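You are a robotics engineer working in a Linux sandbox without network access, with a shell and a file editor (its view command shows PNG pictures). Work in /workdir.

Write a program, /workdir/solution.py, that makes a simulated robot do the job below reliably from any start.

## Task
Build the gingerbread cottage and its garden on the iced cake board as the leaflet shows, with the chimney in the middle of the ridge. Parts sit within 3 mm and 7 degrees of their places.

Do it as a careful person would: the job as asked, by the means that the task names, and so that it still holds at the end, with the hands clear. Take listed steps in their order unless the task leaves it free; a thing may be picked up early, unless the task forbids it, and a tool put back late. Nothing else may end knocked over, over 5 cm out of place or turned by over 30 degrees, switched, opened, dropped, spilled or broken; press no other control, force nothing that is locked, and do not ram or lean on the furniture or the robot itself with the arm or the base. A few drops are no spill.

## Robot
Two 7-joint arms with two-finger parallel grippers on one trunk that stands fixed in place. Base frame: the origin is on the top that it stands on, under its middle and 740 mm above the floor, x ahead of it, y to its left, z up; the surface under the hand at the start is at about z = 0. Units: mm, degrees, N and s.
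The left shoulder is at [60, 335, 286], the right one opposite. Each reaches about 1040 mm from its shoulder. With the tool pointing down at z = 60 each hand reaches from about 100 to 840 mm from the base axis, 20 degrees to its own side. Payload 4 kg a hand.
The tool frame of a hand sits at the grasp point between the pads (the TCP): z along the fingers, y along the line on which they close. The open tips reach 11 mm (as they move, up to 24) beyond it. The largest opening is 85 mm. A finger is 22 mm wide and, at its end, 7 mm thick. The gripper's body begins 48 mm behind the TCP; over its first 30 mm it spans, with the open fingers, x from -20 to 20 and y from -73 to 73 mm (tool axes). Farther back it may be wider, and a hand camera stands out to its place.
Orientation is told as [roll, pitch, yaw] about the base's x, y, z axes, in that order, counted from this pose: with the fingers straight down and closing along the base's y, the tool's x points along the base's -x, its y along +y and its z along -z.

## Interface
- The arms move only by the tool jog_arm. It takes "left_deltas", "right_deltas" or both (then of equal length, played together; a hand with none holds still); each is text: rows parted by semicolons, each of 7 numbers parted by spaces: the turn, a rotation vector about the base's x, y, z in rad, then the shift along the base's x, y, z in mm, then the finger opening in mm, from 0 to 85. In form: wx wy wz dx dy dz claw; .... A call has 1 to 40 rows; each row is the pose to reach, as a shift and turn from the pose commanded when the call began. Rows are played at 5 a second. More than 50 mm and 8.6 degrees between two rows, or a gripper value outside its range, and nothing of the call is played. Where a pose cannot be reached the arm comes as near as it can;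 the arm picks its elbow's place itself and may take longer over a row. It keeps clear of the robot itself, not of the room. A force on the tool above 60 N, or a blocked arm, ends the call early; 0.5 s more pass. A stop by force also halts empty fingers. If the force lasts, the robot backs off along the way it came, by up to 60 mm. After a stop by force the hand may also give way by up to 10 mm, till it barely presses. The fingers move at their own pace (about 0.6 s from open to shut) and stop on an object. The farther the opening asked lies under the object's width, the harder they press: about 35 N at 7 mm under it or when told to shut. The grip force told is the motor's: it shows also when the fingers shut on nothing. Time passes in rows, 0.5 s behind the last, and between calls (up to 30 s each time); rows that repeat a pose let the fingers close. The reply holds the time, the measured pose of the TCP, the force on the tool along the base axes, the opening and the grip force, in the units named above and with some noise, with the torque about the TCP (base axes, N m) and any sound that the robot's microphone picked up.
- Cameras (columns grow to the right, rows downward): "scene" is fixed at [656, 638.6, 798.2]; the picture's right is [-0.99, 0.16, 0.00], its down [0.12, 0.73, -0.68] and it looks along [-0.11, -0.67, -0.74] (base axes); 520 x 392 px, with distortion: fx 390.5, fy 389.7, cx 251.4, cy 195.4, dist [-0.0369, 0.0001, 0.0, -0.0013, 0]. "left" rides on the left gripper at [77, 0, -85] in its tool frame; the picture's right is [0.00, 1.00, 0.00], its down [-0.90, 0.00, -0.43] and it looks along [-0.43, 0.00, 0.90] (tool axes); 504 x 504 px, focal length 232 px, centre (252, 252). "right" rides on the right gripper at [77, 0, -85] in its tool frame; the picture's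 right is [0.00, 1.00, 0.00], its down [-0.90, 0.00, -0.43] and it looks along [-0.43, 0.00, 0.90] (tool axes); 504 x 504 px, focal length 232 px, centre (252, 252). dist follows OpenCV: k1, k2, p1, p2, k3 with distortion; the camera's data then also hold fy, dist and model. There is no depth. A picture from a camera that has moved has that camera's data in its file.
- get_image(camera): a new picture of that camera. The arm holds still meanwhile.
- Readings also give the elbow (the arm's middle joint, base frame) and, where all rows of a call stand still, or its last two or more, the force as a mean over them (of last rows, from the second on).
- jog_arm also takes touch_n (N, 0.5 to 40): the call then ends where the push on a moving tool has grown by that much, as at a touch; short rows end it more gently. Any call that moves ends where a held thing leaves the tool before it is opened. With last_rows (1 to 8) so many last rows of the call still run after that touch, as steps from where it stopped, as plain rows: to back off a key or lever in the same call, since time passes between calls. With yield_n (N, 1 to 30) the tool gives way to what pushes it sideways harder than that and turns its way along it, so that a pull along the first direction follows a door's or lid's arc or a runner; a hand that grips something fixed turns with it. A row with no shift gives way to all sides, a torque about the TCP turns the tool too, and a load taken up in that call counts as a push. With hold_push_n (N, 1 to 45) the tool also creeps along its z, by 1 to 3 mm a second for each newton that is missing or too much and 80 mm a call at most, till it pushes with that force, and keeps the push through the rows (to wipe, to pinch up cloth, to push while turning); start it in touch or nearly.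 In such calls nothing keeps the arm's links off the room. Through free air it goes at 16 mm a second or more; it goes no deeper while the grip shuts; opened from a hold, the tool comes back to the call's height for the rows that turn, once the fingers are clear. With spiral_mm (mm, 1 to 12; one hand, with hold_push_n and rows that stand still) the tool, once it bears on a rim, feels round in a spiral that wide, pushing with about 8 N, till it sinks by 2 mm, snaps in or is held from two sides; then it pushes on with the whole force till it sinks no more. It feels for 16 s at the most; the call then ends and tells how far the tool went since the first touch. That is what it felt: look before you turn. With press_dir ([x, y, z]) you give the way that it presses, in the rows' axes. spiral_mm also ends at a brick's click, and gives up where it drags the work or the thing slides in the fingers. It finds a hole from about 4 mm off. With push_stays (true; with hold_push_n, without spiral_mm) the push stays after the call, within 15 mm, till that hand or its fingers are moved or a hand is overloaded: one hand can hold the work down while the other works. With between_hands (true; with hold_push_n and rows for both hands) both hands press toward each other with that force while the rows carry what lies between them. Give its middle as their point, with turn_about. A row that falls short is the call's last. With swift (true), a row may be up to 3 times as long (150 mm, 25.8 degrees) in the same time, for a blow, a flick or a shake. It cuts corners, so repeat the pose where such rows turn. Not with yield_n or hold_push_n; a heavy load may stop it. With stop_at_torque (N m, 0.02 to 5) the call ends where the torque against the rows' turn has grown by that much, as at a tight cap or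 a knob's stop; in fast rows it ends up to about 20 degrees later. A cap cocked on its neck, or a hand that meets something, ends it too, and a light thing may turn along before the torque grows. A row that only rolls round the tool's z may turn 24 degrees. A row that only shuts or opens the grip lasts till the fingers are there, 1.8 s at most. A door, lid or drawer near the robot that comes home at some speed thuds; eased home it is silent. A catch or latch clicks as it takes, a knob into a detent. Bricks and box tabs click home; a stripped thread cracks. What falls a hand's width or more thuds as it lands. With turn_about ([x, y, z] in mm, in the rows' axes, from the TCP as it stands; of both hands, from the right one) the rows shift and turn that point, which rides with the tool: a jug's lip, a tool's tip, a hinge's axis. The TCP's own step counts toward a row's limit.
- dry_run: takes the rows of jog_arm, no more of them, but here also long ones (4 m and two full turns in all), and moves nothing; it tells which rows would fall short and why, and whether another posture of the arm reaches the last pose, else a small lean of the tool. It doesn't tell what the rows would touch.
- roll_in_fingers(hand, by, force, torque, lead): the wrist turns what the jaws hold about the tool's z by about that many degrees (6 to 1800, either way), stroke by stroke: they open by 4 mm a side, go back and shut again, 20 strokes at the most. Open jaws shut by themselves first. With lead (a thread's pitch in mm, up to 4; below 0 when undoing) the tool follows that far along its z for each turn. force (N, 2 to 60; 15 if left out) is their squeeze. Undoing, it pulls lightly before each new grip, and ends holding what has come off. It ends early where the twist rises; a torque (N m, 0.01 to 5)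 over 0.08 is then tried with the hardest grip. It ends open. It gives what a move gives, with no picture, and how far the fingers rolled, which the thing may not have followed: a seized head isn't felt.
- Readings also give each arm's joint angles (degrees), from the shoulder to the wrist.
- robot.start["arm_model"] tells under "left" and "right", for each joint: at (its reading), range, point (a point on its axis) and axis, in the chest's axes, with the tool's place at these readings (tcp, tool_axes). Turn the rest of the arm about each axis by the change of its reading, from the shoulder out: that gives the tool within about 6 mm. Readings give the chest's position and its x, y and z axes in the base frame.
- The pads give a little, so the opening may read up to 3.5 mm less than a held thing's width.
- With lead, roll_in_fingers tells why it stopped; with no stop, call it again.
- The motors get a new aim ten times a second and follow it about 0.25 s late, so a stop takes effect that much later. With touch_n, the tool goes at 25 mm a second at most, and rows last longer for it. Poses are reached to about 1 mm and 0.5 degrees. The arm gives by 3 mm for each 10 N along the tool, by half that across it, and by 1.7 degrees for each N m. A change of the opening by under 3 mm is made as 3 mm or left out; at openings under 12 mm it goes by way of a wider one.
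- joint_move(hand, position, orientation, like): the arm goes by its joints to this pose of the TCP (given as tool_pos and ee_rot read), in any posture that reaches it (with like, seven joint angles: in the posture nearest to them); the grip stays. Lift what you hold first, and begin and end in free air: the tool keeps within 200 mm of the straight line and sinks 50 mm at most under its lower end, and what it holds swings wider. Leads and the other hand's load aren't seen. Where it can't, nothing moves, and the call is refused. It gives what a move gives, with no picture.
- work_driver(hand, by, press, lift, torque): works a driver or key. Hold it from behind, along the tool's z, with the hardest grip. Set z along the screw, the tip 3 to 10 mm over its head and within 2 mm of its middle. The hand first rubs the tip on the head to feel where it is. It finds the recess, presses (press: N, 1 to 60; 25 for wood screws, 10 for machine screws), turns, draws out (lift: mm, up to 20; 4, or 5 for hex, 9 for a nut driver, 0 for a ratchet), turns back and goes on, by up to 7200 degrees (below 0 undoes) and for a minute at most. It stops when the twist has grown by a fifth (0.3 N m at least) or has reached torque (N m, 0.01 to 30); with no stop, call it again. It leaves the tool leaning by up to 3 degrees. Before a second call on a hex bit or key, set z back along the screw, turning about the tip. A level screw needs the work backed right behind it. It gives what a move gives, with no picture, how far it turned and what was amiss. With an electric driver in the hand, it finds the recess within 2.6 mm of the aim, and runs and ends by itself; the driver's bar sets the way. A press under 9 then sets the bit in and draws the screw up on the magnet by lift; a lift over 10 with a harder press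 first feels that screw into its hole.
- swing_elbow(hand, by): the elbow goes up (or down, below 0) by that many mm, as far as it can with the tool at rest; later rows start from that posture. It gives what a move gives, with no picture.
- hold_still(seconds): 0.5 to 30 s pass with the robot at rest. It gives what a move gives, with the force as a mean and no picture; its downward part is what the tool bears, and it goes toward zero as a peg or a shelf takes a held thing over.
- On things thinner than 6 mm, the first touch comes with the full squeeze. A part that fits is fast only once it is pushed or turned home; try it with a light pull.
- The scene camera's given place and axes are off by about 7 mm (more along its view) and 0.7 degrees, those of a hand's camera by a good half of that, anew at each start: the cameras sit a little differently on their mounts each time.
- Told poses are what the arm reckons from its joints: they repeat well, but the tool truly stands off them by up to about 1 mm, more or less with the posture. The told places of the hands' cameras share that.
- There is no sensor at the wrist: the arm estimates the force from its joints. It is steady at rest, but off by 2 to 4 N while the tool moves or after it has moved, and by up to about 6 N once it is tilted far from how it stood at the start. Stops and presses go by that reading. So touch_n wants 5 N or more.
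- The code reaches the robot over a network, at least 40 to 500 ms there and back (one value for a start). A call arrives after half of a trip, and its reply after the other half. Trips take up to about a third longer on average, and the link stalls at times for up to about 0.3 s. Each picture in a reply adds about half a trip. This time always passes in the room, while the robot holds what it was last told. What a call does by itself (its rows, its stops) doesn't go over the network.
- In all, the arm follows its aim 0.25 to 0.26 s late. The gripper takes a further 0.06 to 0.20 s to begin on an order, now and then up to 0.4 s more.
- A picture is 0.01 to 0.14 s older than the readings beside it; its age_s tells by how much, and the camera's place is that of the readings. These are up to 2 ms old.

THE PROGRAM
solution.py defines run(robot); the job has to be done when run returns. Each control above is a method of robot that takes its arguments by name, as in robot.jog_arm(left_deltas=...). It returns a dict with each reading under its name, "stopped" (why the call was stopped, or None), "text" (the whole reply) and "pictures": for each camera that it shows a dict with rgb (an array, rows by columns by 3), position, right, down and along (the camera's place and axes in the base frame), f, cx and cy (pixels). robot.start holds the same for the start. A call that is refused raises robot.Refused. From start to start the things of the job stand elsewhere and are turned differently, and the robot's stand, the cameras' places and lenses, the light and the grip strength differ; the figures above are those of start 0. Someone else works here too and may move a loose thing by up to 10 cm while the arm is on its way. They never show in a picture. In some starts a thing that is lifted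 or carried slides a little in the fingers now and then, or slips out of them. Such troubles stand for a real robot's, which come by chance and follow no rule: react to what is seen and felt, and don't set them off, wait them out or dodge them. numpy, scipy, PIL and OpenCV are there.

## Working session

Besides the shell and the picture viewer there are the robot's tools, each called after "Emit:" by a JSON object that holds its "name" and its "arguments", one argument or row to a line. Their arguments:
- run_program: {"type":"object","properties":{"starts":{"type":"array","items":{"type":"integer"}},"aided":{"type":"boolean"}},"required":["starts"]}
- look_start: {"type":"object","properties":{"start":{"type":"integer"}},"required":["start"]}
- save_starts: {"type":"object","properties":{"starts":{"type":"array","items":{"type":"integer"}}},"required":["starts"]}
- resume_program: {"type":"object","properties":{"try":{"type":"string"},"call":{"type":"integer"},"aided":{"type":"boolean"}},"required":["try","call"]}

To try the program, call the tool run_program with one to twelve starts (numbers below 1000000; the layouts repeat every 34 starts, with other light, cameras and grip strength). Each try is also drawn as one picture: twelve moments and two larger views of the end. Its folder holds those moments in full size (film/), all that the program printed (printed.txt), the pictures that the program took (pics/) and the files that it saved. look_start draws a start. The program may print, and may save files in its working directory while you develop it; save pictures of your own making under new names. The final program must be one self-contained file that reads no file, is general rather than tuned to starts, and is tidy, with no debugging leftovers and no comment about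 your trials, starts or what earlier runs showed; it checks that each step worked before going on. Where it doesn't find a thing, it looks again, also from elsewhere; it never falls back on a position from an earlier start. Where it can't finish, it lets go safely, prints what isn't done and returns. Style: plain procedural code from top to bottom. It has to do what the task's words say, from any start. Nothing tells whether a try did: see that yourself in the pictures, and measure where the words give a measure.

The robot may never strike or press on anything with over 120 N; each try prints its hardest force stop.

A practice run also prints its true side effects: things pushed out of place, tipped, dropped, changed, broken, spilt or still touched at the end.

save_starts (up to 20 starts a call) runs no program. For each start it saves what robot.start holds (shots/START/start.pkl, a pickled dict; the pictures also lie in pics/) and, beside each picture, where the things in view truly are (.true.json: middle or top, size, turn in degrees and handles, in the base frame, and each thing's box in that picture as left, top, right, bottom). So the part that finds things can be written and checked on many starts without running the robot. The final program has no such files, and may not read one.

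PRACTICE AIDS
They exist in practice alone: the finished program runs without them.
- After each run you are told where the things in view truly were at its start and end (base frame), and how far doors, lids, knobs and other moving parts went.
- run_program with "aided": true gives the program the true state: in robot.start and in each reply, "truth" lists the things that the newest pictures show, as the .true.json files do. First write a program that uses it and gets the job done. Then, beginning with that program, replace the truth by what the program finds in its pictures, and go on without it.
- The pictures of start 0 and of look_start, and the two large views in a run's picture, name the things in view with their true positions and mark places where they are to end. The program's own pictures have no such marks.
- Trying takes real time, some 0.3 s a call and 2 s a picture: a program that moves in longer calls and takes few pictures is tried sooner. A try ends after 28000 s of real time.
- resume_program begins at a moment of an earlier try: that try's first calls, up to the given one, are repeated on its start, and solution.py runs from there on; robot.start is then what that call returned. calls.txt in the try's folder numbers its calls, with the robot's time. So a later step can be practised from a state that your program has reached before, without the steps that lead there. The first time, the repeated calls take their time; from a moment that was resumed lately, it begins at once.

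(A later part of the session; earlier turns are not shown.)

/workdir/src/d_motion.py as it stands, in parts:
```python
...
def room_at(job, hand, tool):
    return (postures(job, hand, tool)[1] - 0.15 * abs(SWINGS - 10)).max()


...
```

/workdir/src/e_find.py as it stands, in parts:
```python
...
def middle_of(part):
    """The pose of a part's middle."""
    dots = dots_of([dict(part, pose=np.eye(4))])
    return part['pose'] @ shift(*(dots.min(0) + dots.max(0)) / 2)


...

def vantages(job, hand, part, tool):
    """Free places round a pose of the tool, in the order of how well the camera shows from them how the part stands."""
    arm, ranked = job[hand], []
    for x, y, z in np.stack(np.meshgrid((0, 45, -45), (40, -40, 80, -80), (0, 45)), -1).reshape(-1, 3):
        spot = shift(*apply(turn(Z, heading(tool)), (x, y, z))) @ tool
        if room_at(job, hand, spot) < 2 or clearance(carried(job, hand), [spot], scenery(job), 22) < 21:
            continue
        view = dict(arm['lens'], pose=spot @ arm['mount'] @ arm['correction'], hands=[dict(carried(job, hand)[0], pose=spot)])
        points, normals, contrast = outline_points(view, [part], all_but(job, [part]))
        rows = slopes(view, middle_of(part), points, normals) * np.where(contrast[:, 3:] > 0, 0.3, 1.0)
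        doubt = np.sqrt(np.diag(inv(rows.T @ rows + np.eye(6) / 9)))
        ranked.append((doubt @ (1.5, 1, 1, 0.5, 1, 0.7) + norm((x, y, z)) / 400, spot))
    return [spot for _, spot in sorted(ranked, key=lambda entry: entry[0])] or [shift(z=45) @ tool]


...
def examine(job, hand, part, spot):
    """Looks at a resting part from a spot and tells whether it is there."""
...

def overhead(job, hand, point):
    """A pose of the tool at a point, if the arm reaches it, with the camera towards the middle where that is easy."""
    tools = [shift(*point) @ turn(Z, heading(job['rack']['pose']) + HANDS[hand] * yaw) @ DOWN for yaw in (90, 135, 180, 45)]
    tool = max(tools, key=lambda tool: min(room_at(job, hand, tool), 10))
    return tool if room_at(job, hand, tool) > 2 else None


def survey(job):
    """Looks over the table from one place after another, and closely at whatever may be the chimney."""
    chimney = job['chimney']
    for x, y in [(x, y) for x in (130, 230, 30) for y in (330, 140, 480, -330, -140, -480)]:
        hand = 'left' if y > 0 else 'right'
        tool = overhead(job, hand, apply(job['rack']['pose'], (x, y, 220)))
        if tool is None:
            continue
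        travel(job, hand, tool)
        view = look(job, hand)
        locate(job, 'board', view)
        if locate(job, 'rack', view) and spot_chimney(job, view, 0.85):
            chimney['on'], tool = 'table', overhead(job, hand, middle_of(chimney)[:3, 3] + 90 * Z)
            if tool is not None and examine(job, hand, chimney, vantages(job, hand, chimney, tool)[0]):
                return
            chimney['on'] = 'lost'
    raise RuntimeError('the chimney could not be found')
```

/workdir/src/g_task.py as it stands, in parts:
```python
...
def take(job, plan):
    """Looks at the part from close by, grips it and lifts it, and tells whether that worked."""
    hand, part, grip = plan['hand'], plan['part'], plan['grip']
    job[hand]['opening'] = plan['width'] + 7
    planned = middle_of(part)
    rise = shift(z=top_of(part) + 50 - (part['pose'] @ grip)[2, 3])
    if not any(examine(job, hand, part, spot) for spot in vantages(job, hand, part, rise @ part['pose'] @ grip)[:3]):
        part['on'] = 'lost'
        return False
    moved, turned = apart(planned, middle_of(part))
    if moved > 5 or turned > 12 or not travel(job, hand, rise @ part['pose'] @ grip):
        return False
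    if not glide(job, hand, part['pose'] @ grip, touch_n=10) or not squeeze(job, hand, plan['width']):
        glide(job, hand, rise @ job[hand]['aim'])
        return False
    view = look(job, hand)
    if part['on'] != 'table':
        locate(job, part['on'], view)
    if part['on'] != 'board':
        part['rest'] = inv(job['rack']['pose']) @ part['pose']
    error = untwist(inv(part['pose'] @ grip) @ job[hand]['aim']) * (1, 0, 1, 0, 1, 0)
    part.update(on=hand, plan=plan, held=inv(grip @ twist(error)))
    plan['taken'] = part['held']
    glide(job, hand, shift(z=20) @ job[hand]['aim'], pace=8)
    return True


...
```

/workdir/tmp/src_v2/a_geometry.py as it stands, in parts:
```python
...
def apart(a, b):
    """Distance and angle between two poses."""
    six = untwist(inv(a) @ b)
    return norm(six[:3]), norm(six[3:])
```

View /workdir/tmp/a.png

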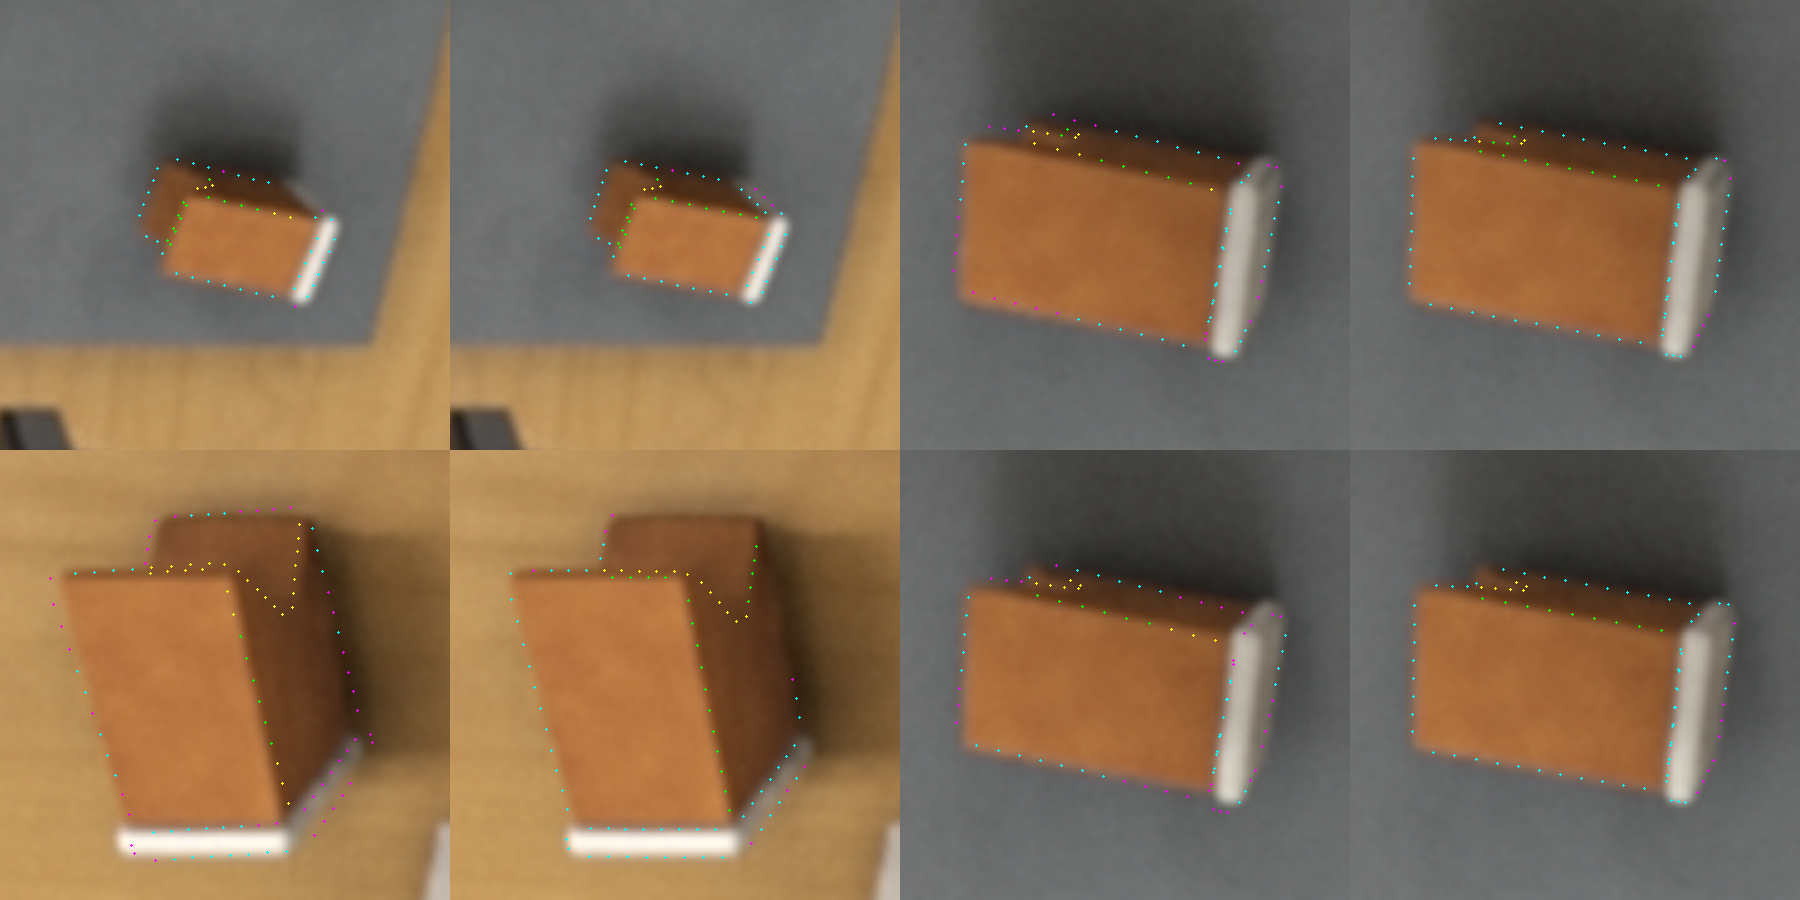

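```bash
cd /workdir && python3 - <<'EOF'
def sub(f,a,b):
    s=open(f).read(); assert s.count(a)==1,(f,a,s.count(a)); open(f,'w').write(s.replace(a,b))
sub('src/e_find.py','''    """A pose of the tool at a point, if the arm reaches it, with the camera towards the middle where that is easy."""''',
'''    """An upright pose of the tool at a point, with the camera towards the middle where the arm does that with ease."""''')
sub('src/e_find.py','''    tool = max(tools, key=lambda tool: min(room_at(job, hand, tool), 10))
    return tool if room_at(job, hand, tool) > 2 else None
''','''    return max(tools, key=lambda tool: min(room_at(job, hand, tool), 10))
''')
sub('src/e_find.py','''        if tool is None:
            continue
''','''        if room_at(job, hand, tool) < 2:
            continue
''')
sub('src/e_find.py','''            chimney['on'], tool = 'table', overhead(job, hand, middle_of(chimney)[:3, 3] + 90 * Z)
            if tool is not None and examine(job, hand, chimney, vantages(job, hand, chimney, tool)[0]):
                return
''','''            chimney['on'] = 'table'
            if examine(job, hand, chimney, vantages(job, hand, chimney, tool)[0]):
                return
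''')
sub('src/e_find.py','''    """Free places round a pose of the tool, in the order of how well the camera shows from them how the part stands."""
    arm, ranked = job[hand], []
''','''    """Free places round a pose of the tool, or over the loose chimney, by how well they show how the part stands."""
    arm, ranked = job[hand], []
    if part['on'] == 'table':
        tool = overhead(job, hand, middle_of(part)[:3, 3] + 90 * Z)
''')
s=open('src/e_find.py').read()
i=s.index('def overhead');j=s.index('def survey');blk=s[i:j];s=s[:i]+s[j:];k=s.index('def vantages');s=s[:k]+blk+s[k:]
open('src/e_find.py','w').write(s)
sub('src/g_task.py',"""    moved, turned = apart(planned, middle_of(part))
    if moved > 5 or turned > 12 or not travel""","""    if max(apart(planned, middle_of(part))) > 7 or not travel""")
EOF
./build.sh; sed -n '/^113 PLAN/,/^146/p' runs/016_start16/log.txt | grep -E "watch|LOWER|stands|SCAN" | cut -c1-200
```

```text
1270 solution.py
123   watch True slid [ 0.62 -0.17 -0.4  -0.16 -0.07 -0.07] off [  0.16 -11.58  18.04   0.08  -0.32   0.22] aside 0.0 true-est [ 1.2 -0.5 -0.3] yaw 0 tilt 33 F 4.0
126   watch True slid [ 0.86 -2.25 -0.96 -1.78 -0.17 -0.37] off [ 0.72 -6.1   4.49 -1.64 -0.18 -0.59] aside 0.3 true-est [ 1.2 -0.6  0.9] yaw 0 tilt 35 F 4.8
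127  LOWER False
129   watch True slid [ 1.06 -0.65 -1.18 -0.53 -0.18 -0.2 ] off [-0.14 -9.9  17.78  1.5   0.09  0.3 ] aside 1.2 true-est [0.7 0.1 0.7] yaw -0 tilt 32 F 3.8
132   watch True slid [ 1.1  -2.28 -1.45 -1.78 -0.19 -0.38] off [ 0.02 -6.43  4.49 -1.78 -0.16 -0.17] aside 1.3 true-est [ 1.3 -1.   0.5] yaw -0 tilt 35 F 4.2
133  LOWER False
135   watch True slid [ 1.24 -0.61 -1.61 -0.5  -0.25 -0.18] off [ 0.   -9.92 18.36  1.63  0.2   0.34] aside -0.7 true-est [0.7 0.1 0.8] yaw -0 tilt 31 F 4.3
138   watch True slid [ 1.4  -0.55 -1.59 -0.47 -0.34 -0.11] off [ 0.4  -3.    5.04  0.14 -0.36  0.06] aside -0.7 true-est [ 0.3 -0.8  1. ] yaw -0 tilt 33 F 4.1
140   watch True slid [ 1.44 -0.6  -1.84 -0.52 -0.36 -0.14] off [ 0.62 -0.01  0.12  0.05 -0.41 -0.01] aside -0.7 true-est [ 1.3 -0.6  1. ] yaw -0 tilt 33 F 3.5
140  LOWER True
```

Emit:
{"name": "run_program", "arguments": {
  "starts": [8,9,17,20,22,24,28,29,30,1],
  "aided": true
}}

```text
start 8: the program ran to its end; ended at 893 s after 367 calls; force stops 0; side effects: none; picture: runs/017_start8/film.png
truly, at the start (base frame, mm): iced cake board middle [456.0, 21.0, 20.0], turned 44.0 degrees; gingerbread side wall middle [282.0, -151.0, 38.0], turned 44.0 degrees; gingerbread side wall middle [637.0, 186.0, 38.0], turned 44.0 degrees; gingerbread door gable middle [192.0, -57.0, 66.0], turned 44.0 degrees; gingerbread window gable middle [548.0, 281.0, 66.0], turned 44.0 degrees; gingerbread roof slab middle [237.0, -104.0, 53.0], turned 44.0 degrees; gingerbread roof slab middle [592.0, 233.0, 53.0], turned 44.0 degrees; gingerbread lower tree half middle [660.0, 118.0, 42.0], turned 44.0 degrees; gingerbread upper tree half middle [729.0, 184.0, 52.0], turned 44.0 degrees; gingerbread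 tall sunflower middle [254.0, -267.0, 56.0], turned 44.0 degrees; gingerbread short sunflower middle [305.0, -219.0, 41.0], turned 44.0 degrees; gingerbread short sunflower middle [356.0, -171.0, 41.0], turned 44.0 degrees; gingerbread cat middle [317.0, -297.0, 36.0], turned 44.0 degrees; gingerbread fence middle [386.0, -232.0, 25.0], turned 44.0 degrees; gingerbread fence middle [712.0, 78.0, 25.0], turned 44.0 degrees; gingerbread chimney middle [498.0, 338.0, 16.0], turned 139.0 degrees
truly, at the end (base frame, mm): iced cake board middle [456.0, 21.0, 20.0], turned 44.0 degrees; gingerbread side wall middle [454.0, 81.0, 52.0], turned 134.0 degrees; gingerbread side wall middle [396.0, 26.0, 52.0], turned -46.0 degrees; gingerbread door gable middle [455.0, 21.0, 80.0], turned 44.0 degrees; gingerbread roof slab middle [450.0, 76.0, 108.0], turned 133.0 degrees; gingerbread roof slab middle [401.0, 29.0, 108.0], turned -47.0 degrees; gingerbread lower tree half middle [493.0, 138.0, 56.0], turned 43.0 degrees; gingerbread upper tree half middle [492.0, 138.0, 66.0], turned 133.0 degrees; gingerbread tall sunflower middle [320.0, 2.0, 70.0], turned -136.0 degrees; gingerbread short sunflower middle [558.0, 76.0, 55.0], turned 44.0 degrees; gingerbread short sunflower middle [375.0, -56.0, 55.0], turned -136.0 degrees; gingerbread cat middle [455.0, -48.0, 50.0], turned 44.0 degrees; gingerbread fence middle [463.0, -108.0, 39.0], turned 44.0 degrees; gingerbread fence middle [585.0, 9.0, 39.0], turned 44.0 degrees; gingerbread chimney middle [425.0, 53.0, 155.0], turned -137.0 degrees; gingerbread cottage leaflet middle [244.0, 253.0, 133.0], turned 47.0 degrees

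start 9: the program ran to its end; ended at 859 s after 420 calls; force stops 0; side effects: none; picture: runs/017_start9/film.png
truly, at the start (base frame, mm): iced cake board middle [494.0, -56.0, 20.0], turned 90.0 degrees; gingerbread side wall middle [498.0, -301.0, 38.0], turned 90.0 degrees; gingerbread side wall middle [500.0, 189.0, 38.0], turned 90.0 degrees; gingerbread door gable middle [368.0, -301.0, 66.0], turned 90.0 degrees; gingerbread window gable middle [370.0, 189.0, 66.0], turned 90.0 degrees; gingerbread roof slab middle [433.0, -301.0, 53.0], turned 90.0 degrees; gingerbread roof slab middle [435.0, 189.0, 53.0], turned 90.0 degrees; gingerbread lower tree half middle [565.0, 158.0, 42.0], turned 90.0 degrees; gingerbread upper tree half middle [565.0, 253.0, 52.0], turned 90.0 degrees; gingerbread tall sunflower middle [563.0, -402.0, 56.0], turned 90.0 degrees; gingerbread short sunflower middle [563.0, -332.0, 41.0], turned 90.0 degrees; gingerbread short sunflower middle [563.0, -262.0, 41.0], turned 90.0 degrees; gingerbread cat middle [628.0, -377.0, 36.0], turned 90.0 degrees; gingerbread fence middle [628.0, -282.0, 25.0], turned 90.0 degrees; gingerbread fence middle [630.0, 168.0, 25.0], turned 90.0 degrees; gingerbread chimney middle [297.0, 221.0, 16.0], turned 10.0 degrees
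truly, at the end (base frame, mm): iced cake board middle [494.0, -56.0, 20.0], turned 90.0 degrees; gingerbread side wall middle [449.0, -16.0, 52.0], turned 0.0 degrees; gingerbread side wall middle [449.0, -96.0, 52.0], turned 0.0 degrees; gingerbread door gable middle [492.0, -56.0, 80.0], turned 90.0 degrees; gingerbread window gable middle [405.0, -57.0, 80.0], turned 90.0 degrees; gingerbread roof slab middle [450.0, -22.0, 108.0], turned -180.0 degrees; gingerbread roof slab middle [448.0, -90.0, 108.0], turned 0.0 degrees; gingerbread lower tree half middle [435.0, 52.0, 56.0], turned -90.0 degrees; gingerbread upper tree half middle [434.0, 52.0, 66.0], turned 180.0 degrees; gingerbread tall sunflower middle [413.0, -167.0, 70.0], turned -90.0 degrees; gingerbread short sunflower middle [494.0, -168.0, 55.0], turned 90.0 degrees; gingerbread short sunflower middle [524.0, 55.0, 55.0], turned 90.0 degrees; gingerbread cat middle [544.0, -104.0, 50.0], turned 90.0 degrees; gingerbread fence middle [592.0, -141.0, 39.0], turned 90.0 degrees; gingerbread fence middle [592.0, 28.0, 39.0], turned 90.0 degrees; gingerbread chimney middle [449.0, -56.0, 155.0], turned -90.0 degrees

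start 17: the program ran to its end; ended at 813 s after 386 calls; force stops 0; side effects: none; picture: runs/017_start17/film.png
truly, at the start (base frame, mm): iced cake board middle [497.0, 111.0, 20.0], turned 91.0 degrees; gingerbread side wall middle [505.0, -134.0, 38.0], turned 91.0 degrees; gingerbread side wall middle [499.0, 356.0, 38.0], turned 91.0 degrees; gingerbread door gable middle [375.0, -136.0, 66.0], turned 91.0 degrees; gingerbread window gable middle [369.0, 354.0, 66.0], turned 91.0 degrees; gingerbread roof slab middle [440.0, -135.0, 53.0], turned 91.0 degrees; gingerbread roof slab middle [434.0, 355.0, 53.0], turned 91.0 degrees; gingerbread lower tree half middle [564.0, 327.0, 42.0], turned 91.0 degrees; gingerbread upper tree half middle [563.0, 422.0, 52.0], turned 91.0 degrees; gingerbread tall sunflower middle [571.0, -233.0, 56.0], turned 91.0 degrees; gingerbread short sunflower middle [570.0, -163.0, 41.0], turned 91.0 degrees; gingerbread short sunflower middle [569.0, -93.0, 41.0], turned 91.0 degrees; gingerbread cat middle [635.0, -208.0, 36.0], turned 91.0 degrees; gingerbread fence middle [634.0, -113.0, 25.0], turned 91.0 degrees; gingerbread fence middle [629.0, 337.0, 25.0], turned 91.0 degrees; gingerbread chimney middle [704.0, 289.0, 16.0], turned -148.0 degrees
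truly, at the end (base frame, mm): iced cake board middle [497.0, 111.0, 20.0], turned 91.0 degrees; gingerbread side wall middle [451.0, 150.0, 52.0], turned 1.0 degrees; gingerbread side wall middle [452.0, 70.0, 52.0], turned -179.0 degrees; gingerbread door gable middle [496.0, 111.0, 80.0], turned 91.0 degrees; gingerbread window gable middle [407.0, 109.0, 80.0], turned 91.0 degrees; gingerbread roof slab middle [452.0, 144.0, 108.0], turned -179.0 degrees; gingerbread roof slab middle [452.0, 76.0, 108.0], turned 1.0 degrees; gingerbread lower tree half middle [436.0, 218.0, 56.0], turned -89.0 degrees; gingerbread upper tree half middle [435.0, 218.0, 66.0], turned -179.0 degrees; gingerbread tall sunflower middle [418.0, -3.0, 70.0], turned 91.0 degrees; gingerbread short sunflower middle [498.0, -1.0, 55.0], turned 91.0 degrees; gingerbread short sunflower middle [526.0, 223.0, 55.0], turned -90.0 degrees; gingerbread cat middle [547.0, 63.0, 50.0], turned 91.0 degrees; gingerbread fence middle [596.0, 27.0, 39.0], turned 91.0 degrees; gingerbread fence middle [594.0, 197.0, 39.0], turned 91.0 degrees; gingerbread chimney middle [451.0, 110.0, 155.0], turned 91.0 degrees

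start 20: the program ran to its end; ended at 857 s after 388 calls; force stops 0; side effects: none; picture: runs/017_start20/film.png
truly, at the start (base frame, mm): iced cake board middle [500.0, 45.0, 20.0], turned 90.0 degrees; gingerbread side wall middle [505.0, -200.0, 38.0], turned 90.0 degrees; gingerbread side wall middle [505.0, 290.0, 38.0], turned 90.0 degrees; gingerbread door gable middle [375.0, -200.0, 66.0], turned 90.0 degrees; gingerbread window gable middle [375.0, 290.0, 66.0], turned 90.0 degrees; gingerbread roof slab middle [440.0, -200.0, 53.0], turned 90.0 degrees; gingerbread roof slab middle [440.0, 290.0, 53.0], turned 90.0 degrees; gingerbread lower tree half middle [570.0, 260.0, 42.0], turned 90.0 degrees; gingerbread upper tree half middle [570.0, 355.0, 52.0], turned 90.0 degrees; gingerbread tall sunflower middle [570.0, -300.0, 56.0], turned 90.0 degrees; gingerbread short sunflower middle [570.0, -230.0, 41.0], turned 90.0 degrees; gingerbread short sunflower middle [570.0, -160.0, 41.0], turned 90.0 degrees; gingerbread cat middle [635.0, -275.0, 36.0], turned 90.0 degrees; gingerbread fence middle [635.0, -180.0, 25.0], turned 90.0 degrees; gingerbread fence middle [635.0, 270.0, 25.0], turned 90.0 degrees; gingerbread chimney middle [707.0, 402.0, 16.0], turned 134.0 degrees
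truly, at the end (base frame, mm): iced cake board middle [500.0, 45.0, 20.0], turned 90.0 degrees; gingerbread side wall middle [455.0, 85.0, 52.0], turned 0.0 degrees; gingerbread side wall middle [455.0, 5.0, 52.0], turned -180.0 degrees; gingerbread door gable middle [499.0, 45.0, 80.0], turned 90.0 degrees; gingerbread window gable middle [411.0, 45.0, 80.0], turned 90.0 degrees; gingerbread roof slab middle [455.0, 79.0, 108.0], turned -180.0 degrees; gingerbread roof slab middle [455.0, 11.0, 108.0], turned 0.0 degrees; gingerbread lower tree half middle [440.0, 153.0, 56.0], turned -90.0 degrees; gingerbread upper tree half middle [441.0, 154.0, 66.0], turned -180.0 degrees; gingerbread tall sunflower middle [420.0, -67.0, 70.0], turned -90.0 degrees; gingerbread short sunflower middle [500.0, -67.0, 55.0], turned 90.0 degrees; gingerbread short sunflower middle [530.0, 157.0, 55.0], turned 90.0 degrees; gingerbread cat middle [550.0, -3.0, 50.0], turned 90.0 degrees; gingerbread fence middle [598.0, -40.0, 39.0], turned 90.0 degrees; gingerbread fence middle [598.0, 129.0, 39.0], turned 90.0 degrees; gingerbread chimney middle [456.0, 45.0, 155.0], turned 90.0 degrees

start 22: the program ran to its end; ended at 905 s after 371 calls; force stops 0; side effects: none; picture: runs/017_start22/film.png
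truly, at the start (base frame, mm): iced cake board middle [526.0, -16.0, 20.0], turned -165.0 degrees; gingerbread side wall middle [509.0, -252.0, 38.0], turned 89.0 degrees; gingerbread side wall middle [515.0, 238.0, 38.0], turned 89.0 degrees; gingerbread door gable middle [379.0, -250.0, 66.0], turned 89.0 degrees; gingerbread window gable middle [385.0, 240.0, 66.0], turned 89.0 degrees; gingerbread roof slab middle [444.0, -251.0, 53.0], turned 89.0 degrees; gingerbread roof slab middle [450.0, 239.0, 53.0], turned 89.0 degrees; gingerbread lower tree half middle [580.0, 207.0, 42.0], turned 89.0 degrees; gingerbread upper tree half middle [581.0, 302.0, 52.0], turned 89.0 degrees; gingerbread tall sunflower middle [573.0, -353.0, 56.0], turned 89.0 degrees; gingerbread short sunflower middle [574.0, -283.0, 41.0], turned 89.0 degrees; gingerbread short sunflower middle [575.0, -213.0, 41.0], turned 89.0 degrees; gingerbread cat middle [638.0, -328.0, 36.0], turned 89.0 degrees; gingerbread fence middle [639.0, -233.0, 25.0], turned 89.0 degrees; gingerbread fence middle [645.0, 217.0, 25.0], turned 89.0 degrees; gingerbread chimney middle [619.0, 387.0, 29.0], turned -45.0 degrees
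truly, at the end (base frame, mm): iced cake board middle [526.0, -16.0, 20.0], turned -165.0 degrees; gingerbread side wall middle [499.0, -69.0, 52.0], turned -75.0 degrees; gingerbread side wall middle [577.0, -49.0, 52.0], turned 105.0 degrees; gingerbread door gable middle [527.0, -16.0, 80.0], turned 15.0 degrees; gingerbread window gable middle [550.0, -102.0, 80.0], turned -166.0 degrees; gingerbread roof slab middle [505.0, -67.0, 108.0], turned -75.0 degrees; gingerbread roof slab middle [571.0, -51.0, 108.0], turned 105.0 degrees; gingerbread lower tree half middle [437.0, -102.0, 56.0], turned 15.0 degrees; gingerbread upper tree half middle [437.0, -103.0, 66.0], turned 105.0 degrees; gingerbread tall sunflower middle [655.0, -64.0, 70.0], turned -165.0 degrees; gingerbread short sunflower middle [634.0, 13.0, 55.0], turned -165.0 degrees; gingerbread short sunflower middle [410.0, -16.0, 55.0], turned -165.0 degrees; gingerbread cat middle [560.0, 45.0, 50.0], turned -165.0 degrees; gingerbread fence middle [583.0, 100.0, 39.0], turned -164.0 degrees; gingerbread fence middle [420.0, 57.0, 39.0], turned 15.0 degrees; gingerbread chimney middle [538.0, -59.0, 155.0], turned 15.0 degrees

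start 24: the program ran to its end; ended at 422 s after 180 calls; force stops 0; side effects: none; picture: runs/017_start24/film.png
truly, at the start (base frame, mm): iced cake board middle [509.0, -52.0, 20.0], turned 89.0 degrees; gingerbread side wall middle [509.0, -297.0, 38.0], turned 89.0 degrees; gingerbread side wall middle [519.0, 193.0, 38.0], turned 89.0 degrees; gingerbread door gable middle [379.0, -294.0, 66.0], turned 89.0 degrees; gingerbread window gable middle [389.0, 196.0, 66.0], turned 89.0 degrees; gingerbread roof slab middle [444.0, -296.0, 53.0], turned 89.0 degrees; gingerbread roof slab middle [454.0, 194.0, 53.0], turned 89.0 degrees; gingerbread lower tree half middle [583.0, 162.0, 42.0], turned 89.0 degrees; gingerbread upper tree half middle [585.0, 257.0, 52.0], turned 89.0 degrees; gingerbread tall sunflower middle [573.0, -398.0, 56.0], turned 89.0 degrees; gingerbread short sunflower middle [574.0, -328.0, 41.0], turned 89.0 degrees; gingerbread short sunflower middle [575.0, -258.0, 41.0], turned 89.0 degrees; gingerbread cat middle [638.0, -374.0, 36.0], turned 89.0 degrees; gingerbread fence middle [640.0, -279.0, 25.0], turned 89.0 degrees; gingerbread fence middle [648.0, 171.0, 25.0], turned 89.0 degrees; gingerbread chimney middle [614.0, 396.0, 16.0], turned 118.0 degrees
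truly, at the end (base frame, mm): iced cake board middle [509.0, -52.0, 20.0], turned 89.0 degrees; gingerbread side wall middle [464.0, -11.0, 52.0], turned -1.0 degrees; gingerbread side wall middle [463.0, -91.0, 52.0], turned 179.0 degrees; gingerbread door gable middle [508.0, -51.0, 80.0], turned 89.0 degrees; gingerbread window gable middle [419.0, -50.0, 80.0], turned 89.0 degrees; gingerbread roof slab middle [467.0, -23.0, 115.0], turned 179.0 degrees; gingerbread roof slab middle [463.0, -85.0, 108.0], turned -1.0 degrees; gingerbread lower tree half middle [583.0, 162.0, 42.0], turned 89.0 degrees; gingerbread upper tree half middle [585.0, 257.0, 52.0], turned 89.0 degrees; gingerbread tall sunflower middle [573.0, -398.0, 56.0], turned 89.0 degrees; gingerbread short sunflower middle [574.0, -328.0, 41.0], turned 89.0 degrees; gingerbread short sunflower middle [575.0, -258.0, 41.0], turned 89.0 degrees; gingerbread cat middle [638.0, -374.0, 36.0], turned 89.0 degrees; gingerbread fence middle [640.0, -279.0, 25.0], turned 89.0 degrees; gingerbread fence middle [648.0, 171.0, 25.0], turned 89.0 degrees; gingerbread chimney middle [614.0, 396.0, 16.0], turned 118.0 degrees
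Stopped: the roof slab is not in its place. Not in place: roof slab, chimney, lower tree half, upper tree half, tall sunflower, short sunflower, short sunflower, cat, fence, fence.

start 28: the program ran to its end; ended at 481 s after 215 calls; force stops 0; side effects: none; picture: runs/017_start28/film.png
truly, at the start (base frame, mm): iced cake board middle [538.0, -44.0, 20.0], turned -171.0 degrees; gingerbread side wall middle [508.0, -299.0, 38.0], turned 90.0 degrees; gingerbread side wall middle [508.0, 191.0, 38.0], turned 90.0 degrees; gingerbread door gable middle [378.0, -299.0, 66.0], turned 90.0 degrees; gingerbread window gable middle [378.0, 191.0, 66.0], turned 90.0 degrees; gingerbread roof slab middle [443.0, -299.0, 53.0], turned 90.0 degrees; gingerbread roof slab middle [443.0, 191.0, 53.0], turned 90.0 degrees; gingerbread lower tree half middle [573.0, 161.0, 42.0], turned 90.0 degrees; gingerbread upper tree half middle [573.0, 256.0, 52.0], turned 90.0 degrees; gingerbread tall sunflower middle [573.0, -399.0, 56.0], turned 90.0 degrees; gingerbread short sunflower middle [573.0, -329.0, 41.0], turned 90.0 degrees; gingerbread short sunflower middle [573.0, -259.0, 41.0], turned 90.0 degrees; gingerbread cat middle [638.0, -374.0, 36.0], turned 90.0 degrees; gingerbread fence middle [638.0, -279.0, 25.0], turned 90.0 degrees; gingerbread fence middle [638.0, 171.0, 25.0], turned 90.0 degrees; gingerbread chimney middle [680.0, 394.0, 16.0], turned 80.0 degrees
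truly, at the end (base frame, mm): iced cake board middle [538.0, -44.0, 20.0], turned -171.0 degrees; gingerbread side wall middle [506.0, -94.0, 52.0], turned -81.0 degrees; gingerbread side wall middle [584.0, -82.0, 52.0], turned 98.0 degrees; gingerbread door gable middle [538.0, -44.0, 80.0], turned 9.0 degrees; gingerbread window gable middle [552.0, -132.0, 80.0], turned 9.0 degrees; gingerbread roof slab middle [512.0, -93.0, 108.0], turned -81.0 degrees; gingerbread roof slab middle [579.0, -83.0, 108.0], turned 99.0 degrees; gingerbread lower tree half middle [573.0, 161.0, 42.0], turned 90.0 degrees; gingerbread upper tree half middle [573.0, 256.0, 52.0], turned 90.0 degrees; gingerbread tall sunflower middle [573.0, -399.0, 56.0], turned 90.0 degrees; gingerbread short sunflower middle [573.0, -329.0, 41.0], turned 90.0 degrees; gingerbread short sunflower middle [573.0, -259.0, 41.0], turned 90.0 degrees; gingerbread cat middle [638.0, -374.0, 36.0], turned 90.0 degrees; gingerbread fence middle [638.0, -279.0, 25.0], turned 90.0 degrees; gingerbread fence middle [638.0, 171.0, 25.0], turned 90.0 degrees; gingerbread chimney middle [680.0, 394.0, 16.0], turned 80.0 degrees
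Stopped: the chimney could not be found. Not in place: chimney, lower tree half, upper tree half, tall sunflower, short sunflower, short sunflower, cat, fence, fence.

start 29: the program ran to its end; ended at 708 s after 341 calls; force stops 0; side effects: none; picture: runs/017_start29/film.png
truly, at the start (base frame, mm): iced cake board middle [495.0, -16.0, 20.0], turned -49.0 degrees; gingerbread side wall middle [278.0, -157.0, 38.0], turned 46.0 degrees; gingerbread side wall middle [620.0, 193.0, 38.0], turned 46.0 degrees; gingerbread door gable middle [185.0, -67.0, 66.0], turned 46.0 degrees; gingerbread window gable middle [527.0, 284.0, 66.0], turned 46.0 degrees; gingerbread roof slab middle [231.0, -112.0, 53.0], turned 46.0 degrees; gingerbread roof slab middle [574.0, 239.0, 53.0], turned 46.0 degrees; gingerbread lower tree half middle [646.0, 126.0, 42.0], turned 46.0 degrees; gingerbread upper tree half middle [712.0, 194.0, 52.0], turned 46.0 degrees; gingerbread tall sunflower middle [255.0, -274.0, 56.0], turned 46.0 degrees; gingerbread short sunflower middle [303.0, -224.0, 41.0], turned 46.0 degrees; gingerbread short sunflower middle [352.0, -174.0, 41.0], turned 46.0 degrees; gingerbread cat middle [318.0, -302.0, 36.0], turned 46.0 degrees; gingerbread fence middle [385.0, -234.0, 25.0], turned 46.0 degrees; gingerbread fence middle [699.0, 88.0, 25.0], turned 46.0 degrees; gingerbread chimney middle [641.0, 80.0, 29.0], turned 46.0 degrees
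truly, at the end (base frame, mm): iced cake board middle [495.0, -16.0, 20.0], turned -49.0 degrees; gingerbread side wall middle [556.0, -16.0, 52.0], turned -138.0 degrees; gingerbread side wall middle [503.0, 44.0, 52.0], turned -138.0 degrees; gingerbread door gable middle [497.0, -15.0, 80.0], turned 132.0 degrees; gingerbread window gable middle [563.0, 43.0, 80.0], turned -48.0 degrees; gingerbread roof slab middle [507.0, 39.0, 108.0], turned -138.0 degrees; gingerbread roof slab middle [553.0, -11.0, 108.0], turned 42.0 degrees; gingerbread lower tree half middle [612.0, -57.0, 56.0], turned -48.0 degrees; gingerbread upper tree half middle [612.0, -57.0, 66.0], turned 42.0 degrees; gingerbread tall sunflower middle [481.0, 122.0, 70.0], turned 132.0 degrees; gingerbread short sunflower middle [547.0, -120.0, 55.0], turned -48.0 degrees; gingerbread short sunflower middle [420.0, 68.0, 55.0], turned 132.0 degrees; gingerbread cat middle [425.0, -12.0, 50.0], turned -48.0 degrees; gingerbread fence middle [365.0, -17.0, 39.0], turned -48.0 degrees; gingerbread fence middle [478.0, -144.0, 39.0], turned 132.0 degrees; gingerbread chimney middle [530.0, 14.0, 155.0], turned -48.0 degrees

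start 30: the program ran to its end; ended at 729 s after 351 calls; force stops 0; side effects: none; picture: runs/017_start30/film.png
truly, at the start (base frame, mm): iced cake board middle [493.0, -57.0, 20.0], turned 90.0 degrees; gingerbread side wall middle [498.0, -302.0, 38.0], turned 90.0 degrees; gingerbread side wall middle [498.0, 188.0, 38.0], turned 90.0 degrees; gingerbread door gable middle [368.0, -302.0, 66.0], turned 90.0 degrees; gingerbread window gable middle [368.0, 188.0, 66.0], turned 90.0 degrees; gingerbread roof slab middle [433.0, -302.0, 53.0], turned 90.0 degrees; gingerbread roof slab middle [433.0, 188.0, 53.0], turned 90.0 degrees; gingerbread lower tree half middle [563.0, 158.0, 42.0], turned 90.0 degrees; gingerbread upper tree half middle [563.0, 253.0, 52.0], turned 90.0 degrees; gingerbread tall sunflower middle [563.0, -402.0, 56.0], turned 90.0 degrees; gingerbread short sunflower middle [563.0, -332.0, 41.0], turned 90.0 degrees; gingerbread short sunflower middle [563.0, -262.0, 41.0], turned 90.0 degrees; gingerbread cat middle [628.0, -377.0, 36.0], turned 90.0 degrees; gingerbread fence middle [628.0, -282.0, 25.0], turned 90.0 degrees; gingerbread fence middle [628.0, 168.0, 25.0], turned 90.0 degrees; gingerbread chimney middle [708.0, 155.0, 15.0], turned 1.0 degrees
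truly, at the end (base frame, mm): iced cake board middle [493.0, -57.0, 20.0], turned 90.0 degrees; gingerbread side wall middle [448.0, -17.0, 52.0], turned 0.0 degrees; gingerbread side wall middle [448.0, -97.0, 52.0], turned 0.0 degrees; gingerbread door gable middle [493.0, -57.0, 80.0], turned 90.0 degrees; gingerbread window gable middle [405.0, -57.0, 80.0], turned 90.0 degrees; gingerbread roof slab middle [448.0, -23.0, 108.0], turned -180.0 degrees; gingerbread roof slab middle [448.0, -91.0, 108.0], turned 0.0 degrees; gingerbread lower tree half middle [433.0, 51.0, 56.0], turned -90.0 degrees; gingerbread upper tree half middle [433.0, 51.0, 66.0], turned 180.0 degrees; gingerbread tall sunflower middle [413.0, -169.0, 70.0], turned -90.0 degrees; gingerbread short sunflower middle [493.0, -169.0, 55.0], turned 90.0 degrees; gingerbread short sunflower middle [523.0, 56.0, 55.0], turned 90.0 degrees; gingerbread cat middle [543.0, -105.0, 50.0], turned 90.0 degrees; gingerbread fence middle [591.0, -142.0, 39.0], turned 90.0 degrees; gingerbread fence middle [591.0, 28.0, 39.0], turned 90.0 degrees; gingerbread chimney middle [448.0, -57.0, 155.0], turned 90.0 degrees

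start 1: the program ran to its end; ended at 905 s after 389 calls; force stops 0; side effects: none; picture: runs/017_start1/film.png
truly, at the start (base frame, mm): iced cake board middle [494.0, -87.0, 20.0], turned 2.0 degrees; gingerbread side wall middle [509.0, -306.0, 38.0], turned 91.0 degrees; gingerbread side wall middle [501.0, 184.0, 38.0], turned 91.0 degrees; gingerbread door gable middle [379.0, -308.0, 66.0], turned 91.0 degrees; gingerbread window gable middle [371.0, 182.0, 66.0], turned 91.0 degrees; gingerbread roof slab middle [444.0, -307.0, 53.0], turned 91.0 degrees; gingerbread roof slab middle [436.0, 183.0, 53.0], turned 91.0 degrees; gingerbread lower tree half middle [567.0, 155.0, 42.0], turned 91.0 degrees; gingerbread upper tree half middle [565.0, 250.0, 52.0], turned 91.0 degrees; gingerbread tall sunflower middle [575.0, -405.0, 56.0], turned 91.0 degrees; gingerbread short sunflower middle [574.0, -335.0, 41.0], turned 91.0 degrees; gingerbread short sunflower middle [573.0, -265.0, 41.0], turned 91.0 degrees; gingerbread cat middle [640.0, -379.0, 36.0], turned 91.0 degrees; gingerbread fence middle [638.0, -284.0, 25.0], turned 91.0 degrees; gingerbread fence middle [631.0, 166.0, 25.0], turned 91.0 degrees; gingerbread chimney middle [502.0, 75.0, 29.0], turned -156.0 degrees
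truly, at the end (base frame, mm): iced cake board middle [494.0, -87.0, 20.0], turned 2.0 degrees; gingerbread side wall middle [532.0, -40.0, 52.0], turned 92.0 degrees; gingerbread side wall middle [452.0, -44.0, 52.0], turned -88.0 degrees; gingerbread door gable middle [493.0, -86.0, 80.0], turned 3.0 degrees; gingerbread window gable middle [490.0, 2.0, 80.0], turned 2.0 degrees; gingerbread roof slab middle [525.0, -40.0, 108.0], turned 92.0 degrees; gingerbread roof slab middle [458.0, -43.0, 108.0], turned -88.0 degrees; gingerbread lower tree half middle [599.0, -23.0, 56.0], turned -178.0 degrees; gingerbread upper tree half middle [600.0, -23.0, 66.0], turned 92.0 degrees; gingerbread tall sunflower middle [379.0, -11.0, 70.0], turned -178.0 degrees; gingerbread short sunflower middle [382.0, -91.0, 55.0], turned 2.0 degrees; gingerbread short sunflower middle [607.0, -113.0, 55.0], turned 2.0 degrees; gingerbread cat middle [449.0, -138.0, 50.0], turned 2.0 degrees; gingerbread fence middle [413.0, -188.0, 39.0], turned 2.0 degrees; gingerbread fence middle [583.0, -182.0, 39.0], turned -178.0 degrees; gingerbread chimney middle [492.0, -41.0, 155.0], turned -178.0 degrees
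```

```bash
cd /workdir; ls runs | tail -14; python3 check.py runs/017_start* | cut -c1-150; sed -n '/PLAN roof slab/,$p' runs/017_start24/log.txt | grep -v -E "fit.*(board|rack) m 0.[6-9]|swing" | cut -c1-190 | tail -n 62
```

```text
015_start9
016_start13
016_start16
016_start8
017_start1
017_start17
017_start20
017_start22
017_start24
017_start28
017_start29
017_start30
017_start8
017_start9
runs/017_start1 OK  | worst 1.5 mm (cat), yaw 1, tilt 0 386 END real 1410
runs/017_start17 OK  | worst 1.3 mm (cat), yaw 1, tilt 0 383 END real 1287
runs/017_start20 OK  | worst 1.4 mm (upper tree half), yaw 0, tilt 0 385 END real 1326
runs/017_start22 OK  | worst 1.5 mm (fence), yaw 1, tilt 0 368 END real 1389
runs/017_start24 BAD roof slab: 9.1mm yaw 0 tilt 0; chimney: 491.6mm yaw 29 tilt 88; lower tree half: 169.3mm yaw -0 tilt 0; upper tree half: 241.2mm 
runs/017_start28 BAD chimney: 519.7mm yaw 71 tilt 88; lower tree half: 311.0mm yaw 81 tilt 0; upper tree half: 399.0mm yaw -9 tilt 0; tall sunflower: 
runs/017_start29 OK  | worst 2.1 mm (roof slab), yaw 1, tilt 0 338 END real 1233
runs/017_start30 OK  | worst 1.0 mm (short sunflower), yaw 0, tilt 0 348 END real 1168
runs/017_start8 BAD window gable: unseen  | worst 1.5 mm (lower tree half), yaw 1, tilt 0 364 END real 1371
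runs/017_start9 OK  | worst 1.5 mm (tall sunflower), yaw 0, tilt 0 417 END real 1352
135   stands True [-0.67  0.51 -1.11  0.41 -0.7   0.53] true-est [-0.3 -1.2  0.2] yaw 0 tilt 45
135  INSPECT True
135 PLAN roof slab ('right', 'board', 'tilt 0 w 7.0 cost 11') t 322.3 real 509
139   fit 77 v 42 roof slab m 0.86 [ 0.36 -0.49 -0.05 -0.36  0.29 -0.16] true-est [-1.4  1.3  0.2] yaw 0 tilt 0
139   SCAN roof slab gain 3.1 [-0. -1.  0.]
142   squeeze True 6.5 7.2 3.3
144  TAKE True
146   fit 80 v 44 roof slab m 0.96 [-0.24  0.06  0.12 -0.17  0.05  0.05] true-est [ 0.4  0.4 -0.2] yaw 0 tilt 25
146   fit 81 v 44 door gable m 0.57 [ 0.35  0.21 -0.02 -0.49  0.02  0.32] true-est [-0.2  0.8  1.2] yaw -1 tilt 0
146   fit 82 v 44 window gable m 0.74 [ 0.11  0.12 -0.02 -0.02 -0.    0.17] true-est [-0.3  1.1  0.6] yaw -0 tilt 0
146   watch True slid [ 0.17  0.3  -0.12  0.17  0.05 -0.05] off [ 1.04 -8.87 19.03  0.37  0.06 -0.3 ] aside 1.2 true-est [ 0.4  0.4 -0.2] yaw 0 tilt 25 F 4.0
146  HOVER True
149   fit 84 v 45 roof slab m 0.83 [0.05 0.09 0.09 1.24 0.05 0.08] true-est [-0.8  0.1  0.1] yaw -1 tilt 27
149   SCAN roof slab gain 6.2 [-0.  4.  2.]
149   fit 85 v 45 roof slab m 0.96 [-0.72  0.05  0.25  0.18  0.66 -0.04] true-est [0.1 0.1 4.4] yaw -0 tilt 27
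149   fit 86 v 45 door gable m 0.74 [-0.02 -0.53 -0.04  1.13 -0.02 -0.51] true-est [-0.4  0.8  1.2] yaw -0 tilt 2
149   fit 87 v 45 window gable m 0.68 [ 0.16 -0.04 -0.   -0.06  0.   -0.18] true-est [-0.6  0.1  0.6] yaw -1 tilt 1
149   watch True slid [-3.11 -1.7  -4.4  -1.25  2.76 -0.12] off [-2.17 -5.52  2.45 -1.62  2.79  0.34] aside 0.2 true-est [0.1 0.1 4.4] yaw -0 tilt 27 F 4.0
150  LOWER False
152   fit 89 v 46 roof slab m 0.96 [-0.14 -0.07  0.06 -0.5   0.02  0.03] true-est [-0.3 -0.1  4.9] yaw 1 tilt 24
152   fit 90 v 46 door gable m 0.72 [ 0.1   0.22 -0.02 -0.07  0.02 -0.13] true-est [-0.3  0.4  1.4] yaw -0 tilt 1
152   fit 91 v 46 window gable m 0.72 [ 0.13  0.03  0.   -0.05  0.01 -0.14] true-est [-0.6 -0.2  0.8] yaw -1 tilt 1
152   watch True slid [-3.01 -1.   -4.48 -0.75  2.78 -0.17] off [-0.51 -8.   18.61  0.76 -0.09 -0.63] aside 1.3 true-est [-0.3 -0.1  4.9] yaw 1 tilt 24 F 3.4
152  HOVER True
155   fit 93 v 47 roof slab m 0.95 [-0.03 -0.01  0.07 -0.06  0.04 -0.  ] true-est [0.1 0.3 4.7] yaw 0 tilt 25
155   fit 94 v 47 door gable m 0.76 [-0.02  0.18 -0.02  0.07 -0.07 -0.1 ] true-est [-0.5  0.3  1.1] yaw 0 tilt 1
155   fit 95 v 47 window gable m 0.64 [ 0.1   0.09 -0.   -0.05  0.01 -0.09] true-est [-0.9 -0.2  0.5] yaw -1 tilt 1
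155   watch True slid [-3.04 -0.92 -4.54 -0.69  2.82 -0.17] off [-0.19 -2.33  5.08  0.01  0.17  0.06] aside 1.3 true-est [0.1 0.3 4.7] yaw 0 tilt 25 F 3.4
157   fit 97 v 48 roof slab m 0.56 [-0.1   0.13  0.06  0.36 -0.03  0.08] true-est [1.7 0.4 5.5] yaw 1 tilt 26
157   SCAN roof slab gain 17.2 [-1.  1. -2.]
157   fit 98 v 48 roof slab m 0.92 [ 0.16  0.03  0.02  0.25 -0.24  0.03] true-est [-0.6  0.5  6.4] yaw 0 tilt 26
157   fit 99 v 48 door gable m 0.40 [ 0.05  0.73 -0.01 -0.08  0.01  0.11] true-est [-0.4  1.4  1.4] yaw -0 tilt 1
157   fit 100 v 48 window gable m 0.60 [ 0.11 -0.09 -0.02  0.05 -0.01  0.13] true-est [0.1 1.7 1.1] yaw -1 tilt 2
157   watch True slid [ 1.32 -1.71 -5.7  -1.3   0.56 -0.27] off [ 2.33 -0.99  0.62 -0.79 -2.33 -0.22] aside 1.3 true-est [-0.6  0.5  6.4] yaw 0 tilt 26 F 3.7
158  LOWER False
160   fit 102 v 49 roof slab m 0.96 [ 0.38 -0.17  0.08 -0.58  0.13 -0.1 ] true-est [-0.2  0.6  6.4] yaw 1 tilt 24
160   fit 103 v 49 door gable m 0.55 [ 0.04  0.78  0.03 -0.7   0.03  0.49] true-est [-0.3  1.3  0.9] yaw 1 tilt 0
160   fit 104 v 49 window gable m 0.82 [ 0.07  0.16 -0.01 -0.01  0.    0.17] true-est [0.2 1.8 0.7] yaw -0 tilt 1
160   watch True slid [ 0.73 -0.97 -5.79 -0.71  0.69 -0.17] off [-0.79 -8.78 18.92  0.57 -0.11  0.42] aside 0.3 true-est [-0.2  0.6  6.4] yaw 1 tilt 24 F 3.6
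160  HOVER True
163   fit 106 v 50 roof slab m 0.96 [ 0.08 -0.01  0.04 -0.08 -0.01  0.01] true-est [-0.4  0.2  6. ] yaw 0 tilt 24
163   fit 107 v 50 door gable m 0.65 [-0.04  0.19  0.01 -0.14  0.04  0.29] true-est [-0.2  0.8  1.2] yaw 0 tilt 0
163   fit 108 v 50 window gable m 0.76 [ 0.15 -0.06 -0.03  0.08 -0.01  0.22] true-est [0.2 1.7 1. ] yaw -0 tilt 1
163   watch True slid [ 0.67 -0.86 -5.83 -0.63  0.68 -0.18] off [-0.31 -1.68  5.11  0.62  0.07 -0.07] aside 0.6 true-est [-0.4  0.2  6. ] yaw 0 tilt 24 F 4.0
165   fit 110 v 51 roof slab m 0.96 [ 0.31  0.13  0.05  0.54  0.24 -0.05] true-est [-0.5  0.   6.1] yaw 0 tilt 26
165   fit 111 v 51 door gable m 0.74 [-0.21 -0.44 -0.08  0.7  -0.1  -0.19] true-est [-0.1  0.7  1.2] yaw -1 tilt 1
165   fit 112 v 51 window gable m 0.72 [-0.01 -0.05 -0.01  0.06 -0.01  0.17] true-est [-0.   1.9  1. ] yaw -1 tilt 1
165   watch True slid [-0.02 -1.58 -5.86 -1.18  0.91 -0.13] off [-1.78 -1.23  2.36 -0.73  0.23 -0.1 ] aside 0.2 true-est [-0.5  0.   6.1] yaw 0 tilt 26 F 2.9
165  LOWER True
169  PUT True
171   fit 114 v 52 roof slab m 0.45 [-2.26  2.81  2.44  1.7   0.04  0.96] true-est [ 0.6 -1.2  7. ] yaw -1 tilt 45
171   SCAN roof slab gain 5.2 [-0.  3. -0.]
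171   fit 115 v 52 roof slab m 0.84 [ 0.11 -1.02  1.95 -1.68 -0.42 -0.81] true-est [ 0.9 -1.5  2. ] yaw -0 tilt 45
171   stands False [-2.42  1.62  7.36  0.03 -0.38  0.14] true-est [ 0.9 -1.5  2. ] yaw -0 tilt 45
173   fit 117 v 53 roof slab m 0.84 [0.14 0.2  0.31 0.17 0.01 0.08] true-est [ 1.1 -1.2  1.2] yaw -0 tilt 45
173   stands False [-2.28  1.69  7.67  0.2  -0.37  0.22] true-est [ 1.1 -1.2  1.2] yaw -0 tilt 45
175   fit 119 v 54 roof slab m 0.86 [ 0.17  0.25  0.04 -0.05 -0.13  0.01] true-est [ 1.1 -1.1  1.2] yaw -0 tilt 45
175   stands False [-2.21  1.99  7.7   0.15 -0.5   0.23] true-est [ 1.1 -1.1  1.2] yaw -0 tilt 45
175  INSPECT False
175 PLAN roof slab None t 402.5 real 660
175 PLAN roof slab None t 402.5 real 669
177 END real 686
```

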